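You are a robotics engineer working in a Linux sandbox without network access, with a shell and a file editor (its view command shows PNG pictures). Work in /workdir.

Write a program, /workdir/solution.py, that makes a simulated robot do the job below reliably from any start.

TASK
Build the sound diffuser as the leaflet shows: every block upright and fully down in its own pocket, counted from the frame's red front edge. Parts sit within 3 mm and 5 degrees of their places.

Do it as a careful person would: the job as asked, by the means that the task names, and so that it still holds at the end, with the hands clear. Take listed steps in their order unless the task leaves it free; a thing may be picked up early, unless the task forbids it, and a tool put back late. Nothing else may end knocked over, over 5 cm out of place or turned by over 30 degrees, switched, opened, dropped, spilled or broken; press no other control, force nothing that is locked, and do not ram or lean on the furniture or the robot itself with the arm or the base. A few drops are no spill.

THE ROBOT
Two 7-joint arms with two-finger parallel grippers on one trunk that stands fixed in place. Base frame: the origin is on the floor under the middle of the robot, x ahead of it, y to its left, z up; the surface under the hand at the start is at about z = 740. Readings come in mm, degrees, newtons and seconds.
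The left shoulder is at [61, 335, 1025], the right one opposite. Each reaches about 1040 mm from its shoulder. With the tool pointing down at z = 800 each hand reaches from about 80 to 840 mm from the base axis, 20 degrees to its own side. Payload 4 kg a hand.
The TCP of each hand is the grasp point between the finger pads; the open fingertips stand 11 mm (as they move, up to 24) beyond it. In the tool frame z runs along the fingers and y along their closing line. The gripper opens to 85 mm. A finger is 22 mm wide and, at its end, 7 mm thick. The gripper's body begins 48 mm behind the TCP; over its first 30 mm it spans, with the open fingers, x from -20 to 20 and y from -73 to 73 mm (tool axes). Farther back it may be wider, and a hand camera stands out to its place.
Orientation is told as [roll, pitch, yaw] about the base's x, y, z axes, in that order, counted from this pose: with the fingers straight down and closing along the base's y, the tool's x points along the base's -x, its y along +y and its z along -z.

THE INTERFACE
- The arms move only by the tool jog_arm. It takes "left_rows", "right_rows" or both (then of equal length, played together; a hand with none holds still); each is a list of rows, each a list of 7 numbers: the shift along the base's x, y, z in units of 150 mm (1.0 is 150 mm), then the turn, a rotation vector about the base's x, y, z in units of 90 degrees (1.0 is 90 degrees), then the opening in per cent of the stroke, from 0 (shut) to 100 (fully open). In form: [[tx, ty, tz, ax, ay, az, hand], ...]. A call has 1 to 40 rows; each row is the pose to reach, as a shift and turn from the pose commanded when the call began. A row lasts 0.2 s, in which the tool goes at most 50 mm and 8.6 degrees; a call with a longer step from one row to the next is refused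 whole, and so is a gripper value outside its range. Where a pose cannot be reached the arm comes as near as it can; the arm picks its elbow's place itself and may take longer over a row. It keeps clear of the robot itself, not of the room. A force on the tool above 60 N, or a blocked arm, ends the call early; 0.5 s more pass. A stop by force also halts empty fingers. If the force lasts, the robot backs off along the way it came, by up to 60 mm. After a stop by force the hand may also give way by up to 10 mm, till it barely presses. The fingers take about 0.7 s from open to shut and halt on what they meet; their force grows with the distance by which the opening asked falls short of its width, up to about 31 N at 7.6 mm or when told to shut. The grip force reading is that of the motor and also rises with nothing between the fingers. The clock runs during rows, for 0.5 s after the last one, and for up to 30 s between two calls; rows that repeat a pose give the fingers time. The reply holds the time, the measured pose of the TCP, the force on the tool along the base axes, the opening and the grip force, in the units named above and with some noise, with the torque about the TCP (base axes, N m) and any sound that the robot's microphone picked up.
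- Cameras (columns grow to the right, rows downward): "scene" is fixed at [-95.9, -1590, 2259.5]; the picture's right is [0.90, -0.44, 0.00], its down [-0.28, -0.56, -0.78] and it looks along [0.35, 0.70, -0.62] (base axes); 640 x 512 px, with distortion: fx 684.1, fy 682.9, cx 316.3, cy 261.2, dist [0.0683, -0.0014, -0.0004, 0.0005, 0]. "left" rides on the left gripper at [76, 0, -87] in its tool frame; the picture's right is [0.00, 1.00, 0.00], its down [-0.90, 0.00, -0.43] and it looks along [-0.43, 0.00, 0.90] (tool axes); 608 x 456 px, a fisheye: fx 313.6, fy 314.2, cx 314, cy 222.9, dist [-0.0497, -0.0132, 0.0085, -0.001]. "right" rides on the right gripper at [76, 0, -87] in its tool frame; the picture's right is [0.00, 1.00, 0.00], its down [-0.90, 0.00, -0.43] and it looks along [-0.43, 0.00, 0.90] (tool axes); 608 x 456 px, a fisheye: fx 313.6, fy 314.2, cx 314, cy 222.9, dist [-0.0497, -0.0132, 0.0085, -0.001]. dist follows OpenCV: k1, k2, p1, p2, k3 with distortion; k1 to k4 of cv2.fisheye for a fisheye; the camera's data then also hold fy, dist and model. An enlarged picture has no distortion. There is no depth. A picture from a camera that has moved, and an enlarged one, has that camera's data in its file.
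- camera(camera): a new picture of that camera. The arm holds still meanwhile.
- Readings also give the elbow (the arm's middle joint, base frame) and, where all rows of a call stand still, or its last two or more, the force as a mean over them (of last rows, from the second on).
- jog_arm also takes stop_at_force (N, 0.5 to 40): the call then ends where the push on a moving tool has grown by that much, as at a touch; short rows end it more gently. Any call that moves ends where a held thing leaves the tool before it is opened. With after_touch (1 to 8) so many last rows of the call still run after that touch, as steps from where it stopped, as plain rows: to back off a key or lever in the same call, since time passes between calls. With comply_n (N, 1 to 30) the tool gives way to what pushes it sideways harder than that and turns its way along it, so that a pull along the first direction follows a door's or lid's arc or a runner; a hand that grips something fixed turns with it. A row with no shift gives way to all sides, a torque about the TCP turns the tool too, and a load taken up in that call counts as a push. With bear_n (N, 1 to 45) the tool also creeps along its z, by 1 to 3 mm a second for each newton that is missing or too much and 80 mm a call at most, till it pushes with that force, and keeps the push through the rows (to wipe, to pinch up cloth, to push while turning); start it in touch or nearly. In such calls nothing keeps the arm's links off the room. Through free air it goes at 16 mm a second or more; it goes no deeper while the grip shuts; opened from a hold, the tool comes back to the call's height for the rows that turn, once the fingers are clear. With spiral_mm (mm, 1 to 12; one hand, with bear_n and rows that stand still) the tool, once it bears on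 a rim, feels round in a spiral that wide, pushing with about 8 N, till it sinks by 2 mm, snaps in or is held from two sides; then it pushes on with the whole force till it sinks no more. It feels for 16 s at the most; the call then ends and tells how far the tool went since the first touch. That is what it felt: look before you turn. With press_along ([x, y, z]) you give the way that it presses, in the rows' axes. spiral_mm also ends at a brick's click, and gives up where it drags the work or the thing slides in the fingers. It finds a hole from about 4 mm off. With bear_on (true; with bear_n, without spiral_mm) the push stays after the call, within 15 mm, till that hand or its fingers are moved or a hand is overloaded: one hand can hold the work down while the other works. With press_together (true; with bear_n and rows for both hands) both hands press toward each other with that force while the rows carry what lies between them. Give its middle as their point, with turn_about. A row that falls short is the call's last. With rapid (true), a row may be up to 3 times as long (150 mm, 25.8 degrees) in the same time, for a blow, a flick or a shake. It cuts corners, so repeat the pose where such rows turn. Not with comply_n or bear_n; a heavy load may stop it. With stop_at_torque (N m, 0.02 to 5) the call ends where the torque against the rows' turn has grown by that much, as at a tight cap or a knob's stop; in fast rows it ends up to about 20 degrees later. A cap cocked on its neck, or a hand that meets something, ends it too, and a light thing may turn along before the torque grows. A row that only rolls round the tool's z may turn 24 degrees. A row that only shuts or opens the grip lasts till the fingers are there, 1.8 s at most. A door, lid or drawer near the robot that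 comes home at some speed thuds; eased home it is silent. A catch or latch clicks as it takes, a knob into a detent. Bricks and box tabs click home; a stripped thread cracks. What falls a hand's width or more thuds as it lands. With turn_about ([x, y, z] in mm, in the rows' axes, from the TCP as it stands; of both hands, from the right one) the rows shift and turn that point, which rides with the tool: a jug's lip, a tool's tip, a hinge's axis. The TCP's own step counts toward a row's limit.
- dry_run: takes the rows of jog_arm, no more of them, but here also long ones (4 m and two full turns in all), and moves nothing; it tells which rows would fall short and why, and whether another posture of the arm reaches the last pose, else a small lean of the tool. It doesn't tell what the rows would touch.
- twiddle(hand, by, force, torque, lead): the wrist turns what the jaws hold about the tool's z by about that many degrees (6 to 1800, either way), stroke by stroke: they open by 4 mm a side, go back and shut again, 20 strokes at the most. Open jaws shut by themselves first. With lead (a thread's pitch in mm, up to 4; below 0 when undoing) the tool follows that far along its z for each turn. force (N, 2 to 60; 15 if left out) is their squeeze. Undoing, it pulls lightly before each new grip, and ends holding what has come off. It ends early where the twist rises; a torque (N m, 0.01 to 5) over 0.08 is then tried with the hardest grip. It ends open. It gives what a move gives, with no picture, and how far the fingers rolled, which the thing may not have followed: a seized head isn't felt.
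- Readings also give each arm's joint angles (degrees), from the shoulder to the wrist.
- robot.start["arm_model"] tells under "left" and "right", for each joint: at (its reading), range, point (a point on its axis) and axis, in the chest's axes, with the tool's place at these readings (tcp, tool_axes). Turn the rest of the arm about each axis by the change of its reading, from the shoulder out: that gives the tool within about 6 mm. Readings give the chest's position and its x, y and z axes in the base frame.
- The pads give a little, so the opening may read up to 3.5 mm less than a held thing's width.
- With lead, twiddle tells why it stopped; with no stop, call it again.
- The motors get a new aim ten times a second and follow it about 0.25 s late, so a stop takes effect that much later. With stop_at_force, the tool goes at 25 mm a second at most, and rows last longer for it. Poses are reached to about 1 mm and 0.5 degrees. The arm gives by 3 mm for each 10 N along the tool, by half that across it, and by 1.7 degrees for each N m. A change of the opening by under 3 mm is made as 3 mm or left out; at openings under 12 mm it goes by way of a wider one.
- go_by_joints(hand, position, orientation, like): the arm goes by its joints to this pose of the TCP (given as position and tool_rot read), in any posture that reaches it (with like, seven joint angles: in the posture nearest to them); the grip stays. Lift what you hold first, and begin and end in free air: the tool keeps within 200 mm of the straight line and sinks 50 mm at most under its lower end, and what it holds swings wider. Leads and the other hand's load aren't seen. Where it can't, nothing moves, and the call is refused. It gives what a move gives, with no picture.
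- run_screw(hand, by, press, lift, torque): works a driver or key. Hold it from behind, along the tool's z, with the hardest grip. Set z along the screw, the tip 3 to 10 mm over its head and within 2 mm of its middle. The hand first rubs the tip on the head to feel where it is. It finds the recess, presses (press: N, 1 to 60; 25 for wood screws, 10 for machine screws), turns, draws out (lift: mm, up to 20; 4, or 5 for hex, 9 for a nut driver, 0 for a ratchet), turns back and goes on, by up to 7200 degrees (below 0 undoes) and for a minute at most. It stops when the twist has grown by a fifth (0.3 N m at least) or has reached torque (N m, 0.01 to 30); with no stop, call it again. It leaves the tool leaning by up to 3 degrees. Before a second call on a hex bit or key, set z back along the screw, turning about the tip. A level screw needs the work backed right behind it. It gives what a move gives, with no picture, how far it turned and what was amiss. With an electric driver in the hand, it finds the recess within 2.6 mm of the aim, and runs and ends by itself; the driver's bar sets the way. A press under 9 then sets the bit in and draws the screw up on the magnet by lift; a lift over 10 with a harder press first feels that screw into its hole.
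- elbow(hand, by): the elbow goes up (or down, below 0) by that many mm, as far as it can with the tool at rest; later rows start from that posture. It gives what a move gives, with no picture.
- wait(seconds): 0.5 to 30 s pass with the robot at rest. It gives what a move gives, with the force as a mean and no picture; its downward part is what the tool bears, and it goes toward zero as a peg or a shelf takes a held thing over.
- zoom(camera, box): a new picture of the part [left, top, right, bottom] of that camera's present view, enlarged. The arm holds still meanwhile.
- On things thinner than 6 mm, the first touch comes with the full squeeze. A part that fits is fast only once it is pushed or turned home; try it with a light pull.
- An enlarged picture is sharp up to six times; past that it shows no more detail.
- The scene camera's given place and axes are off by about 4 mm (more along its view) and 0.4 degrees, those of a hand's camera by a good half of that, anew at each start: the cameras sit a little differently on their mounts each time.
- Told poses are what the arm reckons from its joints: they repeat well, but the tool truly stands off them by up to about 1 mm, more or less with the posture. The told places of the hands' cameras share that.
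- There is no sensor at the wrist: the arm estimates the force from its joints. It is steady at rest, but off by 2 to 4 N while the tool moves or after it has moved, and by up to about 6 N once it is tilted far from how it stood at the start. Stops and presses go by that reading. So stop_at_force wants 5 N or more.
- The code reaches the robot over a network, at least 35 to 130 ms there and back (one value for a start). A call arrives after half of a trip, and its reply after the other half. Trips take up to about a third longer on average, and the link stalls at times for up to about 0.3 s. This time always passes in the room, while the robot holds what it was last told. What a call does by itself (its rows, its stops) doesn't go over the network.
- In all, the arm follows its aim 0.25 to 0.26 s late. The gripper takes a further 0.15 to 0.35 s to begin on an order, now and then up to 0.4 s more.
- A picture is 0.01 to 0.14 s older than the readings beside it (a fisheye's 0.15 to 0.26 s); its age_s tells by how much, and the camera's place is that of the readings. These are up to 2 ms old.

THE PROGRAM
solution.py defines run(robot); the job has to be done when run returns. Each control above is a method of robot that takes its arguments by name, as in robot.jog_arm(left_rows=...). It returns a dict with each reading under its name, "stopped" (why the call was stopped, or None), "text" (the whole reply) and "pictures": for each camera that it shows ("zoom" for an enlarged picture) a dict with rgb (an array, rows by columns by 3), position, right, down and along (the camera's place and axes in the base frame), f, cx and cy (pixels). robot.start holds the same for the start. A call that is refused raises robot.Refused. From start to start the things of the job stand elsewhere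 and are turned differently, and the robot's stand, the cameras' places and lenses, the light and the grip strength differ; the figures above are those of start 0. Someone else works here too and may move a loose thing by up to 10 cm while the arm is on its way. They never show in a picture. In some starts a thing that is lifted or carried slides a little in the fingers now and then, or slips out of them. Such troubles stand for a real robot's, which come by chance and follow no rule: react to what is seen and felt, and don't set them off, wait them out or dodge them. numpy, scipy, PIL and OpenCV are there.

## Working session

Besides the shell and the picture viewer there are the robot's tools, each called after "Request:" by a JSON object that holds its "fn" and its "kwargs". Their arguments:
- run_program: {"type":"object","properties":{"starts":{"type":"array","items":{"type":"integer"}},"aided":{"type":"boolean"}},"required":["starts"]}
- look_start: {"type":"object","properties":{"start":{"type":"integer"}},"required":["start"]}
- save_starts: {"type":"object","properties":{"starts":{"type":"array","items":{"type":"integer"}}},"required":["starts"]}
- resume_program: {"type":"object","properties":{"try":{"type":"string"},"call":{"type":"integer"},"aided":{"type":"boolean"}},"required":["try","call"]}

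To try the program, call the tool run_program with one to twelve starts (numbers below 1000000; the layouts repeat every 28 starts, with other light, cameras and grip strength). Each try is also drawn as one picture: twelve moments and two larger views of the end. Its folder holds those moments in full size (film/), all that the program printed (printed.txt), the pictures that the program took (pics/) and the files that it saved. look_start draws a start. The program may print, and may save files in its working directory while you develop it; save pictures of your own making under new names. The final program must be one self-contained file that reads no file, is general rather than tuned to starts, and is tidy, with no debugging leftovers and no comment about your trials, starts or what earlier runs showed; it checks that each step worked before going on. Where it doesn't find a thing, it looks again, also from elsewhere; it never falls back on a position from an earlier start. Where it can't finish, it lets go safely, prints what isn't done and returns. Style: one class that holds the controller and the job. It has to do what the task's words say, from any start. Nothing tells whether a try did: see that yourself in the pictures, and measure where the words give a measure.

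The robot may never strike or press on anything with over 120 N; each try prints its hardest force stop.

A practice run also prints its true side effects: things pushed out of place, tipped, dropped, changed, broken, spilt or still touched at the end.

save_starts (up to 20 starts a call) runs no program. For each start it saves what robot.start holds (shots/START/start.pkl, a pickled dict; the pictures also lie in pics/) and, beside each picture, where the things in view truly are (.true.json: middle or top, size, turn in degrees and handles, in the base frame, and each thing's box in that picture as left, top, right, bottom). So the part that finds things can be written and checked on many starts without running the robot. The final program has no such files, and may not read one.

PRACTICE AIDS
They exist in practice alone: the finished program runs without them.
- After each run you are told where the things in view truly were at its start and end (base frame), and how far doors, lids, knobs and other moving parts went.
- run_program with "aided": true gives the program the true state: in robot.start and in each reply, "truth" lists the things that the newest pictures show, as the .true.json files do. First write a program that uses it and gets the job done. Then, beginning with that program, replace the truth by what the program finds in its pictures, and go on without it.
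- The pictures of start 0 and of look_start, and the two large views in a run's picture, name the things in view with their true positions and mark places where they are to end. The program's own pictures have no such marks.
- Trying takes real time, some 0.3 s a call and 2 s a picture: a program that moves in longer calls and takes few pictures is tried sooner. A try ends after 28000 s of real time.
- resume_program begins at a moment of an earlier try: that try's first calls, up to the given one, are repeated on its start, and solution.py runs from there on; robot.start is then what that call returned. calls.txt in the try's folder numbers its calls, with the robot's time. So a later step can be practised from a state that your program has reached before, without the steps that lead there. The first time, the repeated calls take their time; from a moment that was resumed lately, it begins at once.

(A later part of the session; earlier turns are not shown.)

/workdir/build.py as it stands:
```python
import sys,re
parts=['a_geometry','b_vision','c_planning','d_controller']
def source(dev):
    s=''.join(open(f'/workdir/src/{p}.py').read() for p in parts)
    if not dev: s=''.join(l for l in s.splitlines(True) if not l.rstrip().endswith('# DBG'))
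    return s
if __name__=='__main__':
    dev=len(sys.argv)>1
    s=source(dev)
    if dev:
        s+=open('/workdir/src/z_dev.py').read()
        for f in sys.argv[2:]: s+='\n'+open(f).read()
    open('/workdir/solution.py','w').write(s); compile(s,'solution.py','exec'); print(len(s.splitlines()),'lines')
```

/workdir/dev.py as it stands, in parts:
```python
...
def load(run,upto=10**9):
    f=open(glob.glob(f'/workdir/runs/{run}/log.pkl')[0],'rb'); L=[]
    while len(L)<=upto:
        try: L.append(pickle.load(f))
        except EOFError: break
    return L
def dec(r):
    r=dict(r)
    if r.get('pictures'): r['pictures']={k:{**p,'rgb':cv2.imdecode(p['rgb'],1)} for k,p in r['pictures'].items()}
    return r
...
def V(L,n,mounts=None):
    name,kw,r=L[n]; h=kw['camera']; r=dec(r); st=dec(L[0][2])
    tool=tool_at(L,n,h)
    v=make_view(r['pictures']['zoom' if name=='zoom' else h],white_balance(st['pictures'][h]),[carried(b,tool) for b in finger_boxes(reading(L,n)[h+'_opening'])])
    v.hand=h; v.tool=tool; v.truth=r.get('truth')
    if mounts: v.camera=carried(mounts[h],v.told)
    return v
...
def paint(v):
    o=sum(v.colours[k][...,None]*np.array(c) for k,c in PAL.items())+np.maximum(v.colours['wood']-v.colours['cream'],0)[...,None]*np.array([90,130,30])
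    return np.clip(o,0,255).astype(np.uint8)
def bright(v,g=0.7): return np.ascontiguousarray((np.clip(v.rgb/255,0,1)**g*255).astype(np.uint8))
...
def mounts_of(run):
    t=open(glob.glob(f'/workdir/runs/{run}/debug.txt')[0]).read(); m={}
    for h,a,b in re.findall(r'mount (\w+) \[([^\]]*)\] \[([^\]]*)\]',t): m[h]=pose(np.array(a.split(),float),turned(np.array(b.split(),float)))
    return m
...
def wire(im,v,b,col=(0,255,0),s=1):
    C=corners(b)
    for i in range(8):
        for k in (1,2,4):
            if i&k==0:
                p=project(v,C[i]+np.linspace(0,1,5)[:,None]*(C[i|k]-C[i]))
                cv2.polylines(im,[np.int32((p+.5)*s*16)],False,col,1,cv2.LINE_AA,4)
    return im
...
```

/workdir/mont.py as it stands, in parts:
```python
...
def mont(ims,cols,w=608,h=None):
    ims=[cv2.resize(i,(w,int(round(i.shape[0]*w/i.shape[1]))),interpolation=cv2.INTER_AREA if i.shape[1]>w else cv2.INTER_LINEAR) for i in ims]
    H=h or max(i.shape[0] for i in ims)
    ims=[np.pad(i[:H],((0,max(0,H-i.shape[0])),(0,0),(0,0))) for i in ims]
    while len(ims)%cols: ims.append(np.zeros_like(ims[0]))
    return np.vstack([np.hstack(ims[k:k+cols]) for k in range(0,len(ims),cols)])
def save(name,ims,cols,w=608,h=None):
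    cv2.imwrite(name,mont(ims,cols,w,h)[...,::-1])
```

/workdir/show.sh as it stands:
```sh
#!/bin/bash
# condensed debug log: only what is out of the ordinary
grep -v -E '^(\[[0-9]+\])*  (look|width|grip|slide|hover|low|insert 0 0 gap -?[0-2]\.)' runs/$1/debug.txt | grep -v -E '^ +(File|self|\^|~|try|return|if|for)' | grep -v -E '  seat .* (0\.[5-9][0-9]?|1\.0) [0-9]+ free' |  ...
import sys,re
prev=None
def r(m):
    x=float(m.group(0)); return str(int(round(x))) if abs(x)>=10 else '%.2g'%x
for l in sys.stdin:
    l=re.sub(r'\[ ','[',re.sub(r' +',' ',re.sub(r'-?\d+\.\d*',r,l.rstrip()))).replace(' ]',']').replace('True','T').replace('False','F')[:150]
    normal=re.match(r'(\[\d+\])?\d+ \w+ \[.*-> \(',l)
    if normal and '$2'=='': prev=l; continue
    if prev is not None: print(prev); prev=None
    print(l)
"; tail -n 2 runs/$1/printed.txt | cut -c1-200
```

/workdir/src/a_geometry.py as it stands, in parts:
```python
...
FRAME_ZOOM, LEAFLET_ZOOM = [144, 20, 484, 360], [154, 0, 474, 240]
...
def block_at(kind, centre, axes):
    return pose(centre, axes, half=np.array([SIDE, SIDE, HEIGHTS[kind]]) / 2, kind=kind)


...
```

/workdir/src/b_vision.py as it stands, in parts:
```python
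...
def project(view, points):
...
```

Request:
{"fn": "run_program", "kwargs": {"starts": [112,113,114,115,116,117,118,119,120,121,122,123], "aided": true}}

```text
start 112: the program ran to its end; ended at 762 s after 505 calls; force stops 0; side effects: none; picture: runs/019_start112/film.png
truly, at the start (base frame, mm): diffuser frame middle [693.0, -50.0, 755.0], turned -88.0 degrees; cream diffuser block middle [602.0, 181.0, 757.0], turned -90.0 degrees; cream diffuser block middle [583.0, -377.0, 757.0], turned -77.0 degrees; cream diffuser block middle [488.0, 368.0, 757.0], turned -2.0 degrees; cream diffuser block middle [583.0, -291.0, 757.0], turned -66.0 degrees; orange diffuser block middle [510.0, -312.0, 768.0], turned -93.0 degrees; orange diffuser block middle [534.0, -199.0, 768.0], turned -73.0 degrees; cream diffuser block middle [601.0, 297.0, 757.0], turned -60.0 degrees; orange diffuser block middle [495.0, 85.0, 768.0], turned -98.0 degrees; orange diffuser block middle [681.0, -215.0, 768.0], turned 86.0 degrees; teal diffuser block middle [699.0, 212.0, 779.0], turned -95.0 degrees; teal diffuser block middle [667.0, 152.0, 779.0], turned -86.0 degrees; orange diffuser block middle [707.0, -332.0, 768.0], turned -107.0 degrees; teal diffuser block middle [707.0, 325.0, 779.0], turned -72.0 degrees; teal diffuser block middle [782.0, -411.0, 779.0], turned -63.0 degrees; teal diffuser block middle [679.0, -414.0, 779.0], turned -59.0 degrees
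truly, at the end (base frame, mm): diffuser frame middle [693.0, -50.0, 755.0], turned -88.0 degrees; cream diffuser block middle [721.0, -4.0, 775.0], turned -87.0 degrees; cream diffuser block middle [681.0, -142.0, 775.0], turned -88.0 degrees; cream diffuser block middle [673.0, 41.0, 775.0], turned 3.0 degrees; cream diffuser block middle [768.0, -47.0, 775.0], turned -88.0 degrees; orange diffuser block middle [677.0, -51.0, 786.0], turned -88.0 degrees; orange diffuser block middle [765.0, 44.0, 786.0], turned -87.0 degrees; cream diffuser block middle [633.0, -99.0, 775.0], turned -87.0 degrees; orange diffuser block middle [629.0, -7.0, 786.0], turned -88.0 degrees; orange diffuser block middle [725.0, -95.0, 786.0], turned 92.0 degrees; teal diffuser block middle [720.0, 42.0, 797.0], turned -88.0 degrees; teal diffuser block middle [631.0, -53.0, 797.0], turned -88.0 degrees; orange diffuser block middle [772.0, -139.0, 786.0], turned -88.0 degrees; teal diffuser block middle [674.0, -5.0, 797.0], turned -88.0 degrees; teal diffuser block middle [770.0, -93.0, 797.0], turned -88.0 degrees; teal diffuser block middle [634.0, -145.0, 797.0], turned -88.0 degrees
All blocks are seated.
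clock 762.0 real 739

start 113: the program ran to its end; ended at 1067 s after 671 calls; force stops 0; side effects: none; picture: runs/019_start113/film.png
truly, at the start (base frame, mm): diffuser frame middle [725.0, -142.0, 755.0], turned 167.0 degrees; cream diffuser block middle [566.0, 114.0, 757.0], turned -127.0 degrees; cream diffuser block middle [515.0, -582.0, 757.0], turned 78.0 degrees; cream diffuser block middle [488.0, 235.0, 757.0], turned -167.0 degrees; cream diffuser block middle [618.0, -429.0, 757.0], turned -84.0 degrees; orange diffuser block middle [533.0, -430.0, 768.0], turned -70.0 degrees; orange diffuser block middle [489.0, -248.0, 768.0], turned -119.0 degrees; cream diffuser block middle [457.0, 53.0, 757.0], turned -114.0 degrees; orange diffuser block middle [506.0, -11.0, 768.0], turned -86.0 degrees; orange diffuser block middle [608.0, -326.0, 768.0], turned -94.0 degrees; teal diffuser block middle [717.0, 109.0, 779.0], turned -91.0 degrees; teal diffuser block middle [657.0, 36.0, 779.0], turned -95.0 degrees; orange diffuser block middle [691.0, -353.0, 768.0], turned -75.0 degrees; teal diffuser block middle [673.0, 179.0, 779.0], turned -96.0 degrees; teal diffuser block middle [733.0, -564.0, 779.0], turned -93.0 degrees; teal diffuser block middle [748.0, -455.0, 779.0], turned -128.0 degrees
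truly, at the end (base frame, mm): diffuser frame middle [725.0, -142.0, 755.0], turned 167.0 degrees; cream diffuser block middle [818.0, -148.0, 775.0], turned 167.0 degrees; cream diffuser block middle [708.0, -217.0, 775.0], turned 77.0 degrees; cream diffuser block middle [638.0, -106.0, 775.0], turned 167.0 degrees; cream diffuser block middle [763.0, -182.0, 775.0], turned -103.0 degrees; orange diffuser block middle [729.0, -127.0, 786.0], turned -103.0 degrees; orange diffuser block middle [618.0, -196.0, 786.0], turned -103.0 degrees; cream diffuser block middle [694.0, -72.0, 775.0], turned -102.0 degrees; orange diffuser block middle [673.0, -161.0, 786.0], turned -103.0 degrees; orange diffuser block middle [783.0, -92.0, 786.0], turned -103.0 degrees; teal diffuser block middle [648.0, -61.0, 797.0], turned -103.0 degrees; teal diffuser block middle [773.0, -137.0, 797.0], turned -103.0 degrees; orange diffuser block middle [798.0, -237.0, 786.0], turned -103.0 degrees; teal diffuser block middle [738.0, -82.0, 797.0], turned 77.0 degrees; teal diffuser block middle [808.0, -192.0, 797.0], turned -103.0 degrees; teal diffuser block middle [663.0, -207.0, 797.0], turned -103.0 degrees
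All blocks are seated.
clock 1066.5 real 1028

start 114: the program ran to its end; ended at 746 s after 501 calls; force stops 0; side effects: none; picture: runs/019_start114/film.png
truly, at the start (base frame, mm): diffuser frame middle [537.0, 33.0, 755.0], turned -94.0 degrees; cream diffuser block middle [415.0, 209.0, 757.0], turned -76.0 degrees; cream diffuser block middle [432.0, -389.0, 757.0], turned 135.0 degrees; cream diffuser block middle [585.0, 479.0, 757.0], turned -105.0 degrees; cream diffuser block middle [498.0, -251.0, 757.0], turned -83.0 degrees; orange diffuser block middle [403.0, -230.0, 768.0], turned -124.0 degrees; orange diffuser block middle [498.0, -155.0, 768.0], turned -94.0 degrees; cream diffuser block middle [500.0, 338.0, 757.0], turned -104.0 degrees; orange diffuser block middle [480.0, 204.0, 768.0], turned -4.0 degrees; orange diffuser block middle [589.0, -150.0, 768.0], turned -79.0 degrees; teal diffuser block middle [627.0, 330.0, 779.0], turned 175.0 degrees; teal diffuser block middle [594.0, 224.0, 779.0], turned -92.0 degrees; orange diffuser block middle [568.0, -231.0, 768.0], turned -103.0 degrees; teal diffuser block middle [608.0, 396.0, 779.0], turned -92.0 degrees; teal diffuser block middle [693.0, -367.0, 779.0], turned -88.0 degrees; teal diffuser block middle [596.0, -293.0, 779.0], turned -88.0 degrees
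truly, at the end (base frame, mm): diffuser frame middle [537.0, 33.0, 755.0], turned -94.0 degrees; cream diffuser block middle [613.0, 28.0, 775.0], turned -94.0 degrees; cream diffuser block middle [473.0, -8.0, 775.0], turned 176.0 degrees; cream diffuser block middle [526.0, 126.0, 775.0], turned -94.0 degrees; cream diffuser block middle [515.0, -57.0, 775.0], turned -94.0 degrees; orange diffuser block middle [618.0, 120.0, 786.0], turned -93.0 degrees; orange diffuser block middle [607.0, -63.0, 786.0], turned -94.0 degrees; cream diffuser block middle [570.0, 77.0, 775.0], turned -94.0 degrees; orange diffuser block middle [478.0, 83.0, 786.0], turned -4.0 degrees; orange diffuser block middle [564.0, -14.0, 786.0], turned -94.0 degrees; teal diffuser block middle [474.0, 37.0, 797.0], turned 177.0 degrees; teal diffuser block middle [573.0, 123.0, 797.0], turned -94.0 degrees; orange diffuser block middle [521.0, 35.0, 786.0], turned -94.0 degrees; teal diffuser block middle [524.0, 80.0, 797.0], turned -94.0 degrees; teal diffuser block middle [609.0, -18.0, 797.0], turned -94.0 degrees; teal diffuser block middle [469.0, -54.0, 797.0], turned -94.0 degrees
All blocks are seated.
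clock 745.6 real 730

start 115: the program ran to its end; ended at 782 s after 520 calls; force stops 0; side effects: none; picture: runs/019_start115/film.png
truly, at the start (base frame, mm): diffuser frame middle [499.0, -156.0, 755.0], turned 3.0 degrees; cream diffuser block middle [386.0, 1.0, 757.0], turned -128.0 degrees; cream diffuser block middle [518.0, -526.0, 757.0], turned -85.0 degrees; cream diffuser block middle [381.0, 218.0, 757.0], turned -100.0 degrees; cream diffuser block middle [539.0, -407.0, 757.0], turned -78.0 degrees; orange diffuser block middle [362.0, -411.0, 768.0], turned -132.0 degrees; orange diffuser block middle [488.0, -339.0, 768.0], turned -84.0 degrees; cream diffuser block middle [519.0, 124.0, 757.0], turned 79.0 degrees; orange diffuser block middle [459.0, 2.0, 768.0], turned -79.0 degrees; orange diffuser block middle [613.0, -338.0, 768.0], turned -4.0 degrees; teal diffuser block middle [674.0, 124.0, 779.0], turned -105.0 degrees; teal diffuser block middle [560.0, 54.0, 779.0], turned -55.0 degrees; orange diffuser block middle [547.0, -329.0, 768.0], turned -90.0 degrees; teal diffuser block middle [591.0, 201.0, 779.0], turned -71.0 degrees; teal diffuser block middle [590.0, -572.0, 779.0], turned -110.0 degrees; teal diffuser block middle [620.0, -476.0, 779.0], turned -108.0 degrees
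truly, at the end (base frame, mm): diffuser frame middle [498.0, -156.0, 755.0], turned 2.0 degrees; cream diffuser block middle [590.0, -167.0, 775.0], turned -178.0 degrees; cream diffuser block middle [495.0, -79.0, 775.0], turned -88.0 degrees; cream diffuser block middle [546.0, -215.0, 775.0], turned -178.0 degrees; cream diffuser block middle [451.0, -127.0, 775.0], turned 2.0 degrees; orange diffuser block middle [404.0, -83.0, 786.0], turned -178.0 degrees; orange diffuser block middle [542.0, -123.0, 786.0], turned -88.0 degrees; cream diffuser block middle [407.0, -176.0, 775.0], turned 3.0 degrees; orange diffuser block middle [455.0, -219.0, 786.0], turned -88.0 degrees; orange diffuser block middle [499.0, -171.0, 786.0], turned 2.0 degrees; teal diffuser block middle [405.0, -129.0, 797.0], turned -178.0 degrees; teal diffuser block middle [501.0, -217.0, 797.0], turned -87.0 degrees; orange diffuser block middle [587.0, -76.0, 786.0], turned -88.0 degrees; teal diffuser block middle [454.0, -174.0, 797.0], turned -178.0 degrees; teal diffuser block middle [593.0, -213.0, 797.0], turned -88.0 degrees; teal diffuser block middle [541.0, -78.0, 797.0], turned -88.0 degrees
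All blocks are seated.
clock 781.6 real 777

start 116: the program ran to its end; ended at 807 s after 523 calls; force stops 0; side effects: none; picture: runs/019_start116/film.png
truly, at the start (base frame, mm): diffuser frame middle [647.0, 47.0, 755.0], turned -97.0 degrees; cream diffuser block middle [540.0, 291.0, 757.0], turned -97.0 degrees; cream diffuser block middle [576.0, -378.0, 757.0], turned -90.0 degrees; cream diffuser block middle [618.0, 476.0, 757.0], turned -146.0 degrees; cream diffuser block middle [460.0, -142.0, 757.0], turned -61.0 degrees; orange diffuser block middle [496.0, -283.0, 768.0], turned -69.0 degrees; orange diffuser block middle [530.0, -134.0, 768.0], turned -62.0 degrees; cream diffuser block middle [454.0, 327.0, 757.0], turned -77.0 degrees; orange diffuser block middle [506.0, 231.0, 768.0], turned -85.0 degrees; orange diffuser block middle [665.0, -148.0, 768.0], turned -86.0 degrees; teal diffuser block middle [663.0, 311.0, 779.0], turned -104.0 degrees; teal diffuser block middle [625.0, 222.0, 779.0], turned -76.0 degrees; orange diffuser block middle [609.0, -218.0, 768.0], turned -88.0 degrees; teal diffuser block middle [625.0, 399.0, 779.0], turned -86.0 degrees; teal diffuser block middle [677.0, -371.0, 779.0], turned -113.0 degrees; teal diffuser block middle [621.0, -299.0, 779.0], turned -67.0 degrees
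truly, at the end (base frame, mm): diffuser frame middle [647.0, 47.0, 755.0], turned -97.0 degrees; cream diffuser block middle [641.0, 140.0, 775.0], turned 173.0 degrees; cream diffuser block middle [620.0, -42.0, 775.0], turned -96.0 degrees; cream diffuser block middle [681.0, 89.0, 775.0], turned -97.0 degrees; cream diffuser block middle [722.0, 38.0, 775.0], turned -7.0 degrees; orange diffuser block middle [733.0, 130.0, 786.0], turned -7.0 degrees; orange diffuser block middle [590.0, 100.0, 786.0], turned -7.0 degrees; cream diffuser block middle [580.0, 8.0, 775.0], turned -96.0 degrees; orange diffuser block middle [630.0, 49.0, 786.0], turned -97.0 degrees; orange diffuser block middle [712.0, -53.0, 786.0], turned -96.0 degrees; teal diffuser block middle [717.0, -7.0, 797.0], turned -96.0 degrees; teal diffuser block middle [687.0, 134.0, 797.0], turned -97.0 degrees; orange diffuser block middle [671.0, -2.0, 786.0], turned -96.0 degrees; teal diffuser block middle [637.0, 95.0, 797.0], turned -97.0 degrees; teal diffuser block middle [574.0, -38.0, 797.0], turned -97.0 degrees; teal diffuser block middle [585.0, 54.0, 797.0], turned -96.0 degrees
All blocks are seated.
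clock 807.1 real 757

start 117: the program ran to its end; ended at 98 s after 59 calls; force stops 0; side effects: none; picture: runs/019_start117/film.png
truly, at the start (base frame, mm): diffuser frame middle [728.0, 5.0, 755.0], turned -179.0 degrees; cream diffuser block middle [578.0, 288.0, 757.0], turned 86.0 degrees; cream diffuser block middle [559.0, -401.0, 757.0], turned -100.0 degrees; cream diffuser block middle [617.0, 524.0, 757.0], turned -69.0 degrees; cream diffuser block middle [527.0, -228.0, 757.0], turned -75.0 degrees; orange diffuser block middle [611.0, -281.0, 768.0], turned -59.0 degrees; orange diffuser block middle [540.0, -66.0, 768.0], turned -104.0 degrees; cream diffuser block middle [582.0, 349.0, 757.0], turned -79.0 degrees; orange diffuser block middle [551.0, 212.0, 768.0], turned -64.0 degrees; orange diffuser block middle [610.0, -152.0, 768.0], turned -103.0 degrees; teal diffuser block middle [758.0, 271.0, 779.0], turned -96.0 degrees; teal diffuser block middle [676.0, 160.0, 779.0], turned -89.0 degrees; orange diffuser block middle [543.0, -135.0, 768.0], turned -120.0 degrees; teal diffuser block middle [667.0, 318.0, 779.0], turned -105.0 degrees; teal diffuser block middle [773.0, -302.0, 779.0], turned -112.0 degrees; teal diffuser block middle [704.0, -304.0, 779.0], turned -15.0 degrees
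truly, at the end (base frame, mm): diffuser frame middle [728.0, 5.0, 755.0], turned -179.0 degrees; cream diffuser block middle [578.0, 288.0, 757.0], turned 86.0 degrees; cream diffuser block middle [559.0, -401.0, 757.0], turned -100.0 degrees; cream diffuser block middle [617.0, 524.0, 757.0], turned -69.0 degrees; cream diffuser block middle [527.0, -228.0, 757.0], turned -75.0 degrees; orange diffuser block middle [611.0, -281.0, 768.0], turned -59.0 degrees; orange diffuser block middle [540.0, -66.0, 768.0], turned -104.0 degrees; cream diffuser block middle [582.0, 349.0, 757.0], turned -79.0 degrees; orange diffuser block middle [551.0, 212.0, 768.0], turned -64.0 degrees; orange diffuser block middle [610.0, -152.0, 768.0], turned -103.0 degrees; teal diffuser block middle [758.0, 271.0, 779.0], turned -96.0 degrees; teal diffuser block middle [676.0, 160.0, 779.0], turned -89.0 degrees; orange diffuser block middle [543.0, -135.0, 768.0], turned -120.0 degrees; teal diffuser block middle [667.0, 318.0, 779.0], turned -105.0 degrees; teal diffuser block middle [773.0, -302.0, 779.0], turned -112.0 degrees; teal diffuser block middle [704.0, -304.0, 779.0], turned -15.0 degrees
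Stopped: the leaflet's plan could not be read.
Not done: no block is seated in column 1, row 1; column 1, row 2; column 1, row 3; column 1, row 4; column 2, row 1; column 2, row 2; column 2, row 3; column 2, row 4; column 3, row 1; column 3, row 2; column 3, row 3; column 3, row 4; column 4, row 1; column 4, row 2; column 4, row 3; column 4, row 4; column 5, row 1; column 5, row 2; column 5, row 3; column 5, row 4.
clock 98.3 real 89

start 118: the program ran to its end; ended at 762 s after 505 calls; force stops 0; side effects: none; picture: runs/019_start118/film.png
truly, at the start (base frame, mm): diffuser frame middle [699.0, -107.0, 755.0], turned -77.0 degrees; cream diffuser block middle [551.0, 135.0, 757.0], turned -111.0 degrees; cream diffuser block middle [532.0, -537.0, 757.0], turned -88.0 degrees; cream diffuser block middle [503.0, 237.0, 757.0], turned -147.0 degrees; cream diffuser block middle [569.0, -332.0, 757.0], turned -100.0 degrees; orange diffuser block middle [478.0, -430.0, 768.0], turned -114.0 degrees; orange diffuser block middle [506.0, -230.0, 768.0], turned -91.0 degrees; cream diffuser block middle [584.0, 285.0, 757.0], turned -108.0 degrees; orange diffuser block middle [498.0, -36.0, 768.0], turned -105.0 degrees; orange diffuser block middle [688.0, -294.0, 768.0], turned -86.0 degrees; teal diffuser block middle [752.0, 186.0, 779.0], turned -74.0 degrees; teal diffuser block middle [659.0, 107.0, 779.0], turned -93.0 degrees; orange diffuser block middle [663.0, -406.0, 768.0], turned -169.0 degrees; teal diffuser block middle [684.0, 212.0, 779.0], turned -98.0 degrees; teal diffuser block middle [665.0, -501.0, 779.0], turned -118.0 degrees; teal diffuser block middle [751.0, -465.0, 779.0], turned -58.0 degrees
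truly, at the end (base frame, mm): diffuser frame middle [699.0, -107.0, 755.0], turned -77.0 degrees; cream diffuser block middle [704.0, -200.0, 775.0], turned -167.0 degrees; cream diffuser block middle [718.0, -55.0, 775.0], turned -77.0 degrees; cream diffuser block middle [773.0, -89.0, 775.0], turned -166.0 degrees; cream diffuser block middle [649.0, -165.0, 775.0], turned -77.0 degrees; orange diffuser block middle [739.0, -144.0, 786.0], turned -77.0 degrees; orange diffuser block middle [683.0, -110.0, 786.0], turned -77.0 degrees; cream diffuser block middle [663.0, -21.0, 775.0], turned -77.0 degrees; orange diffuser block middle [628.0, -76.0, 786.0], turned -167.0 degrees; orange diffuser block middle [752.0, 0.0, 786.0], turned -77.0 degrees; teal diffuser block middle [707.0, -10.0, 797.0], turned -77.0 degrees; teal diffuser block middle [784.0, -134.0, 797.0], turned -77.0 degrees; orange diffuser block middle [794.0, -179.0, 786.0], turned -166.0 degrees; teal diffuser block middle [638.0, -122.0, 797.0], turned -167.0 degrees; teal diffuser block middle [673.0, -65.0, 797.0], turned -77.0 degrees; teal diffuser block middle [659.0, -211.0, 797.0], turned -77.0 degrees
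All blocks are seated.
clock 761.9 real 721

start 119: the program ran to its end; ended at 813 s after 549 calls; force stops 0; side effects: none; picture: runs/019_start119/film.png
truly, at the start (base frame, mm): diffuser frame middle [616.0, -56.0, 755.0], turned -80.0 degrees; cream diffuser block middle [485.0, 211.0, 757.0], turned -106.0 degrees; cream diffuser block middle [456.0, -460.0, 757.0], turned -89.0 degrees; cream diffuser block middle [466.0, 309.0, 757.0], turned -72.0 degrees; cream diffuser block middle [409.0, -268.0, 757.0], turned -169.0 degrees; orange diffuser block middle [600.0, -393.0, 768.0], turned -113.0 degrees; orange diffuser block middle [435.0, -134.0, 768.0], turned -99.0 degrees; cream diffuser block middle [551.0, 323.0, 757.0], turned -82.0 degrees; orange diffuser block middle [429.0, 24.0, 768.0], turned -84.0 degrees; orange diffuser block middle [635.0, -246.0, 768.0], turned -80.0 degrees; teal diffuser block middle [620.0, 214.0, 779.0], turned -99.0 degrees; teal diffuser block middle [628.0, 124.0, 779.0], turned -73.0 degrees; orange diffuser block middle [697.0, -321.0, 768.0], turned -109.0 degrees; teal diffuser block middle [627.0, 297.0, 779.0], turned -110.0 degrees; teal diffuser block middle [610.0, -458.0, 779.0], turned -85.0 degrees; teal diffuser block middle [673.0, -410.0, 779.0], turned -99.0 degrees
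truly, at the end (base frame, mm): diffuser frame middle [616.0, -56.0, 755.0], turned -80.0 degrees; cream diffuser block middle [691.0, -42.0, 775.0], turned -169.0 degrees; cream diffuser block middle [617.0, -150.0, 775.0], turned -79.0 degrees; cream diffuser block middle [584.0, 31.0, 775.0], turned -80.0 degrees; cream diffuser block middle [564.0, -113.0, 775.0], turned -169.0 degrees; orange diffuser block middle [708.0, -132.0, 786.0], turned -80.0 degrees; orange diffuser block middle [601.0, -59.0, 786.0], turned -80.0 degrees; cream diffuser block middle [637.0, -6.0, 775.0], turned -80.0 degrees; orange diffuser block middle [547.0, -22.0, 786.0], turned -80.0 degrees; orange diffuser block middle [654.0, -96.0, 786.0], turned -79.0 degrees; teal diffuser block middle [628.0, 40.0, 797.0], turned -79.0 degrees; teal diffuser block middle [572.0, -158.0, 797.0], turned -80.0 degrees; orange diffuser block middle [675.0, 49.0, 786.0], turned -79.0 degrees; teal diffuser block middle [556.0, -67.0, 797.0], turned -170.0 degrees; teal diffuser block middle [700.0, -87.0, 797.0], turned -79.0 degrees; teal diffuser block middle [593.0, -14.0, 797.0], turned -80.0 degrees
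All blocks are seated.
clock 812.6 real 776

start 120: the program ran to its end; ended at 800 s after 525 calls; force stops 0; side effects: none; picture: runs/019_start120/film.png
truly, at the start (base frame, mm): diffuser frame middle [668.0, -99.0, 755.0], turned -84.0 degrees; cream diffuser block middle [525.0, 138.0, 757.0], turned -68.0 degrees; cream diffuser block middle [577.0, -552.0, 757.0], turned 156.0 degrees; cream diffuser block middle [655.0, 325.0, 757.0], turned -89.0 degrees; cream diffuser block middle [555.0, -395.0, 757.0], turned -105.0 degrees; orange diffuser block middle [489.0, -305.0, 768.0], turned -125.0 degrees; orange diffuser block middle [607.0, -291.0, 768.0], turned -89.0 degrees; cream diffuser block middle [630.0, 254.0, 757.0], turned -83.0 degrees; orange diffuser block middle [500.0, 59.0, 768.0], turned -105.0 degrees; orange diffuser block middle [679.0, -305.0, 768.0], turned -88.0 degrees; teal diffuser block middle [682.0, 164.0, 779.0], turned -158.0 degrees; teal diffuser block middle [672.0, 88.0, 779.0], turned -99.0 degrees; orange diffuser block middle [666.0, -384.0, 768.0], turned -95.0 degrees; teal diffuser block middle [702.0, 245.0, 779.0], turned -106.0 degrees; teal diffuser block middle [816.0, -535.0, 779.0], turned 55.0 degrees; teal diffuser block middle [729.0, -474.0, 779.0], turned -70.0 degrees
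truly, at the end (base frame, mm): diffuser frame middle [668.0, -99.0, 755.0], turned -84.0 degrees; cream diffuser block middle [611.0, -151.0, 775.0], turned -83.0 degrees; cream diffuser block middle [662.0, -193.0, 775.0], turned -174.0 degrees; cream diffuser block middle [692.0, -50.0, 775.0], turned -84.0 degrees; cream diffuser block middle [743.0, -91.0, 775.0], turned -83.0 degrees; orange diffuser block middle [754.0, -182.0, 786.0], turned -83.0 degrees; orange diffuser block middle [703.0, -141.0, 786.0], turned -84.0 degrees; cream diffuser block middle [642.0, -9.0, 775.0], turned -84.0 degrees; orange diffuser block middle [602.0, -60.0, 786.0], turned -174.0 degrees; orange diffuser block middle [652.0, -101.0, 786.0], turned -84.0 degrees; teal diffuser block middle [616.0, -197.0, 797.0], turned -174.0 degrees; teal diffuser block middle [647.0, -55.0, 797.0], turned -84.0 degrees; orange diffuser block middle [733.0, 1.0, 786.0], turned -84.0 degrees; teal diffuser block middle [687.0, -5.0, 797.0], turned -84.0 degrees; teal diffuser block middle [748.0, -136.0, 797.0], turned 96.0 degrees; teal diffuser block middle [607.0, -106.0, 797.0], turned -84.0 degrees
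All blocks are seated.
clock 799.7 real 742

start 121: the program ran to its end; ended at 1186 s after 716 calls; force stops 0; side effects: none; picture: runs/019_start121/film.png
truly, at the start (base frame, mm): diffuser frame middle [648.0, 43.0, 755.0], turned -89.0 degrees; cream diffuser block middle [504.0, 313.0, 757.0], turned -89.0 degrees; cream diffuser block middle [511.0, -360.0, 757.0], turned -93.0 degrees; cream diffuser block middle [600.0, 496.0, 757.0], turned 64.0 degrees; cream diffuser block middle [590.0, -231.0, 757.0], turned -77.0 degrees; orange diffuser block middle [521.0, -246.0, 768.0], turned 34.0 degrees; orange diffuser block middle [591.0, -127.0, 768.0], turned -101.0 degrees; cream diffuser block middle [552.0, 401.0, 757.0], turned -81.0 degrees; orange diffuser block middle [524.0, 231.0, 768.0], turned -96.0 degrees; orange diffuser block middle [691.0, -140.0, 768.0], turned -59.0 degrees; teal diffuser block middle [675.0, 319.0, 779.0], turned -92.0 degrees; teal diffuser block middle [656.0, 230.0, 779.0], turned -89.0 degrees; orange diffuser block middle [710.0, -244.0, 768.0], turned -101.0 degrees; teal diffuser block middle [680.0, 392.0, 779.0], turned -67.0 degrees; teal diffuser block middle [765.0, -389.0, 779.0], turned -56.0 degrees; teal diffuser block middle [693.0, -326.0, 779.0], turned -79.0 degrees
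truly, at the end (base frame, mm): diffuser frame middle [648.0, 43.0, 755.0], turned -89.0 degrees; cream diffuser block middle [630.0, 134.0, 775.0], turned -89.0 degrees; cream diffuser block middle [633.0, -49.0, 775.0], turned -89.0 degrees; cream diffuser block middle [677.0, 88.0, 775.0], turned 91.0 degrees; cream diffuser block middle [586.0, -4.0, 775.0], turned -89.0 degrees; orange diffuser block middle [722.0, 135.0, 786.0], turned 91.0 degrees; orange diffuser block middle [632.0, 42.0, 786.0], turned -90.0 degrees; cream diffuser block middle [724.0, 44.0, 775.0], turned -89.0 degrees; orange diffuser block middle [585.0, 87.0, 786.0], turned -90.0 degrees; orange diffuser block middle [678.0, -3.0, 786.0], turned -89.0 degrees; teal diffuser block middle [586.0, 41.0, 797.0], turned -90.0 degrees; teal diffuser block middle [676.0, 134.0, 797.0], turned -89.0 degrees; orange diffuser block middle [725.0, -48.0, 786.0], turned -89.0 degrees; teal diffuser block middle [631.0, 88.0, 797.0], turned -89.0 degrees; teal diffuser block middle [724.0, -3.0, 797.0], turned -89.0 degrees; teal diffuser block middle [587.0, -50.0, 797.0], turned -89.0 degrees
Not done: no block is seated in column 4, row 2.
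clock 1186.1 real 1083

start 122: the program ran to its end; ended at 744 s after 523 calls; force stops 0; side effects: none; picture: runs/019_start122/film.png
truly, at the start (base frame, mm): diffuser frame middle [667.0, -75.0, 755.0], turned -93.0 degrees; cream diffuser block middle [501.0, 90.0, 757.0], turned -57.0 degrees; cream diffuser block middle [574.0, -490.0, 757.0], turned -111.0 degrees; cream diffuser block middle [499.0, 364.0, 757.0], turned -58.0 degrees; cream diffuser block middle [542.0, -282.0, 757.0], turned -82.0 degrees; orange diffuser block middle [446.0, -389.0, 768.0], turned -90.0 degrees; orange diffuser block middle [469.0, -239.0, 768.0], turned -91.0 degrees; cream diffuser block middle [597.0, 315.0, 757.0], turned -102.0 degrees; orange diffuser block middle [420.0, 60.0, 768.0], turned -115.0 degrees; orange diffuser block middle [676.0, -247.0, 768.0], turned -102.0 degrees; teal diffuser block middle [617.0, 198.0, 779.0], turned 1.0 degrees; teal diffuser block middle [607.0, 110.0, 779.0], turned -151.0 degrees; orange diffuser block middle [662.0, -345.0, 768.0], turned -82.0 degrees; teal diffuser block middle [663.0, 264.0, 779.0], turned -17.0 degrees; teal diffuser block middle [670.0, -495.0, 779.0], turned -90.0 degrees; teal diffuser block middle [728.0, -403.0, 779.0], turned -62.0 degrees
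truly, at the end (base frame, mm): diffuser frame middle [667.0, -75.0, 755.0], turned -93.0 degrees; cream diffuser block middle [646.0, -166.0, 775.0], turned -93.0 degrees; cream diffuser block middle [743.0, -79.0, 775.0], turned -93.0 degrees; cream diffuser block middle [656.0, 17.0, 775.0], turned -93.0 degrees; cream diffuser block middle [603.0, -117.0, 775.0], turned -93.0 degrees; orange diffuser block middle [608.0, -26.0, 786.0], turned -93.0 degrees; orange diffuser block middle [652.0, -74.0, 786.0], turned -93.0 degrees; cream diffuser block middle [699.0, -31.0, 775.0], turned -93.0 degrees; orange diffuser block middle [748.0, 12.0, 786.0], turned -93.0 degrees; orange diffuser block middle [695.0, -122.0, 786.0], turned -93.0 degrees; teal diffuser block middle [703.0, 15.0, 797.0], turned -3.0 degrees; teal diffuser block middle [741.0, -125.0, 797.0], turned 177.0 degrees; orange diffuser block middle [738.0, -170.0, 786.0], turned -93.0 degrees; teal diffuser block middle [654.0, -29.0, 797.0], turned -3.0 degrees; teal diffuser block middle [605.0, -72.0, 797.0], turned -93.0 degrees; teal diffuser block middle [600.0, -163.0, 797.0], turned -93.0 degrees
All blocks are seated.
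clock 744.5 real 725

start 123: the program ran to its end; ended at 749 s after 519 calls; force stops 0; side effects: none; picture: runs/019_start123/film.png
truly, at the start (base frame, mm): diffuser frame middle [643.0, -9.0, 755.0], turned -94.0 degrees; cream diffuser block middle [532.0, 181.0, 757.0], turned -78.0 degrees; cream diffuser block middle [471.0, -347.0, 757.0], turned -105.0 degrees; cream diffuser block middle [510.0, 432.0, 757.0], turned -94.0 degrees; cream diffuser block middle [546.0, -249.0, 757.0], turned -70.0 degrees; orange diffuser block middle [429.0, -266.0, 768.0], turned -65.0 degrees; orange diffuser block middle [482.0, -176.0, 768.0], turned -125.0 degrees; cream diffuser block middle [545.0, 309.0, 757.0], turned -75.0 degrees; orange diffuser block middle [462.0, 77.0, 768.0], turned -118.0 degrees; orange diffuser block middle [655.0, -195.0, 768.0], turned -81.0 degrees; teal diffuser block middle [635.0, 249.0, 779.0], turned -86.0 degrees; teal diffuser block middle [649.0, 176.0, 779.0], turned -105.0 degrees; orange diffuser block middle [585.0, -320.0, 768.0], turned -1.0 degrees; teal diffuser block middle [478.0, 278.0, 779.0], turned -115.0 degrees; teal diffuser block middle [747.0, -370.0, 779.0], turned -111.0 degrees; teal diffuser block middle [679.0, -303.0, 779.0], turned -83.0 degrees
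truly, at the end (base frame, mm): diffuser frame middle [642.0, -9.0, 755.0], turned -94.0 degrees; cream diffuser block middle [676.0, 35.0, 775.0], turned -93.0 degrees; cream diffuser block middle [620.0, -100.0, 775.0], turned -94.0 degrees; cream diffuser block middle [633.0, 84.0, 775.0], turned 176.0 degrees; cream diffuser block middle [718.0, -14.0, 775.0], turned -4.0 degrees; orange diffuser block middle [725.0, 78.0, 786.0], turned -4.0 degrees; orange diffuser block middle [627.0, -8.0, 786.0], turned -94.0 degrees; cream diffuser block middle [577.0, -50.0, 775.0], turned -94.0 degrees; orange diffuser block middle [584.0, 41.0, 786.0], turned -93.0 degrees; orange diffuser block middle [669.0, -57.0, 786.0], turned -94.0 degrees; teal diffuser block middle [678.0, 80.0, 797.0], turned -94.0 degrees; teal diffuser block middle [581.0, -5.0, 797.0], turned -94.0 degrees; orange diffuser block middle [712.0, -107.0, 786.0], turned -4.0 degrees; teal diffuser block middle [630.0, 38.0, 797.0], turned -94.0 degrees; teal diffuser block middle [574.0, -97.0, 797.0], turned -94.0 degrees; teal diffuser block middle [715.0, -61.0, 797.0], turned -94.0 degrees
All blocks are seated.
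clock 748.7 real 738
```

```bash
cd /workdir; cat runs/019_start117/debug.txt | cut -c1-160 | head -20; ./show.sh 019_start121 | head -70; python3 - <<'E'
exec(open('dev.py').read())
run='019_start117'
L=load(run); m=mounts_of(run)
ns=[n for n,(name,kw,r) in enumerate(L) if name=='zoom' and kw['box']==LEAFLET_ZOOM]
mont.save('/workdir/tmp/a.png',[dec(L[n][2])['pictures']['zoom']['rgb'] for n in ns],4,450)
E
```

```text
straighten left [ -2  12 -30  88   6  80 151] [-18   7  -3 103  -6  50  17]
straighten right [-13  30 -50  79  23  80 142] [-24   7 -11 103  -4  50  16]
[6][8][10][12][15][17][19][21]frame (array([727.7,  -0.4, 740. ]), np.float64(-178.63070401020724), np.float64(0.5563506352552061))
[23][25][27][29]mount left [-0.14 -0.34 -2.31] [-0.13  0.16 -0.19] 0.7
  supports [0.57 0.79 0.72 0.71]
straighten right [-103   34  -85  103   31   51   11] [-22   7  -8 103  -4  50  16]
[35][37][39][41]mount right [-1.98 -0.98 -0.22] [ 0.02 -0.24  0.1 ] 0.72
  supports [0.66 0.72 0.74 0.78]
[43]plan None
[45]plan None
[47]plan None
[49]plan None
[51]plan None
[53]plan None
[55]plan None
[57]plan None
Traceback (most recent call last):
  File "solution.py", line 1640, in run
    self.build()
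    ~~~~~~~~~~^^
[42]plan None
[44]plan None
[46]plan None
[50]plan None
[52]plan None
[54]plan None
96 cream [511 -359 757] -> (4, 1) right 18 0 -3 1 2.4
 seat cream [-0 0.51 -0.09] 0.41 36 free [2.8 1 1.5] 90 0.57
140 cream [590 -230 757] -> (3, 0) right 18 0 13 1 2.5
touch [582 -4.1 806]
 insert 0 0 gap 6.9 [-2.1, 1, 0.5]
180 cream [504 313 757] -> (0, 1) left 18 0 1 1 2.3
 seat cream [0.09 0.29 -0.13] 0.48 34 free [4.2 2.2 6] 2.8 0.73
385 orange [692 -140 768] -> (4, 3) right 25 0 31 1 1.9
[245]gone brown [877 -170 790] 0.61 51 0.05 0
[254]missing ['brown']
[271]missing ['brown']
[280] fallen brown [889 -161 760] [880 -154 800] 24 180 0.19 108 F
missing ['brown']
[299] fallen brown [622 54 772] [609 58 760] 90 -231 0.07 46 T
missing ['brown']
809 brown [740 231 790] -> (2, 2) left 25 0 20 1 2.1
DROPPED brown [733 228 1002] 17
[522] fallen brown [667 228 760] [638 212 760] 90 2061 0.83 163 T
found brown [638 212 760] 90 0.83 T
missing ['brown']
 seat teal [0.1 -0.01 0.1] 0.1 99 free [-0.25 -17 1.6] 13 0.87
unseated (0, 2) F
[536] fallen brown [887 -165 760] [882 -170 786] 57 146 0.16 77 F
 fallen teal [677 141 772] [677 128 800] 14 1726 0.98 118 F
found teal [677 128 800] 14 0.98 F
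missing ['brown']
851 teal [677 128 800] -> None left 15 -12 -2 None 2
 set down [480 0 779] 0 -0.81 15 0
933 brown [782 -135 790] -> (4, 2) right 33 0 -6 1 2.5
975 brown [639 211 760] -> None left -31 12 46 None 6
touch [457 50 793]
 set down [480 50 790] 0 2.5 60 0
[625]gone brown [480 50 790] 0.35 36 0.92 0.02
[636] fallen brown [492 50 760] [492 51 790] 0 1165 0.76 93 T
found brown [492 51 790] 0 0.76 T
missing ['brown']
1046 brown [492 51 790] -> (2, 2) left 25 0 1 1 2.3
no move brown
[675]missing ['brown']
no move brown
[694]missing ['brown']
no move brown
[715] fallen brown [568 90 772] [594 100 760] 90 -73 0.24 18 T
missing ['brown']
Not done: no block is seated in column 4, row 2.
clock 1186.1 real 1083
```

View /workdir/tmp/a.png

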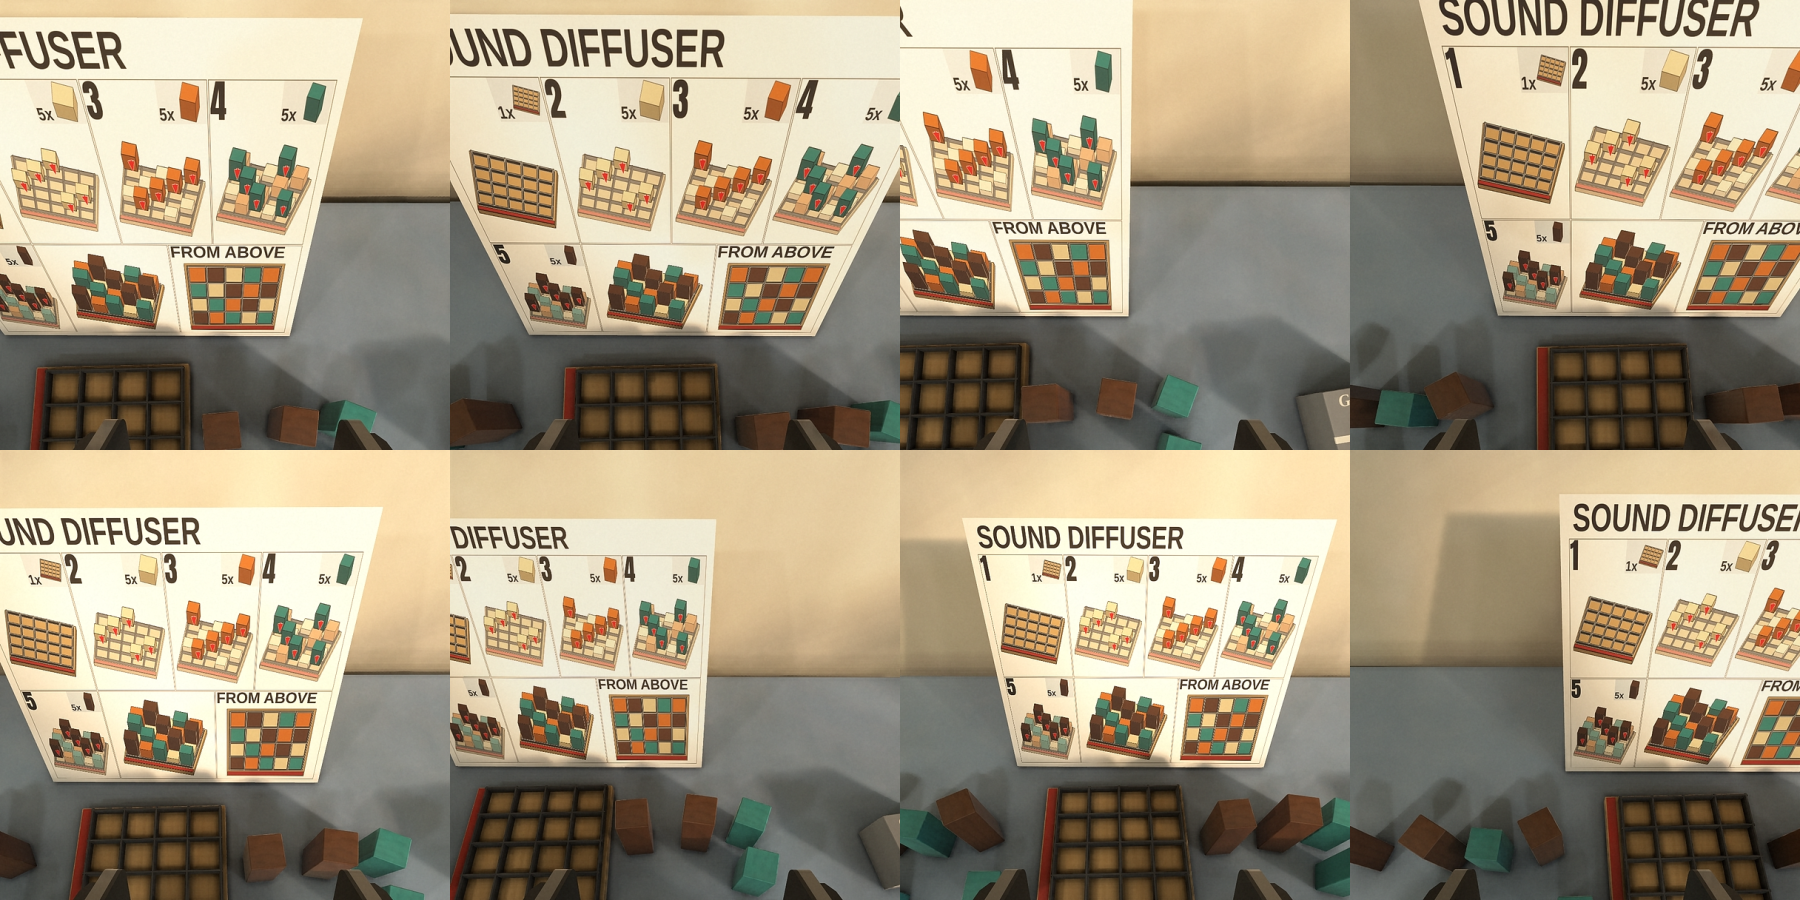

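```bash
cd /workdir; python3 - <<'E'
exec(open('dev.py').read())
run='019_start121'
L=load(run,300); m=mounts_of(run)
b=block_at('brown',[877,-170,790],np.eye(3))
ims=[]
for n in (245,254,280,42):
    v=V(L,n,m); im=bright(v,1); wire(im,v,b); ims+= [im,paint(v)]
    p=project(v,b.centre+[0,0,50]).astype(int); q=project(v,b.centre+[-20,0,10]).astype(int)
    for pp in (p,q):
        if 0<=pp[1]<v.rgb.shape[0] and 0<=pp[0]<v.rgb.shape[1]:
            c=v.rgb[pp[1],pp[0]]; l=np.log(c+4); print(n,c,l[0]-l[1],l[1]-l[2],v.colours['hue'][pp[1],pp[0]])
mont.save('/workdir/tmp/a.png',ims,4,450)
E
```

```text
245 [98.77 61.63 39.42] 0.44845152 0.4131775 42.44942
245 [84.51 45.63 27.34] 0.5784693 0.45969892 38.76202
254 [92.96 56.71 34.36] 0.4682064 0.45907116 43.715744
254 [78.35 41.36 21.6 ] 0.5963669 0.5719321 43.19758
280 [94.8  57.54 36.2 ] 0.47339392 0.42576647 42.139336
280 [84.74 48.17 29.75] 0.53107595 0.43573117 39.280415
42 [107.51  65.46  41.83] 0.47330046 0.41582847 41.67521
42 [97.72 56.06 36.65] 0.52687407 0.390352 37.051735
```

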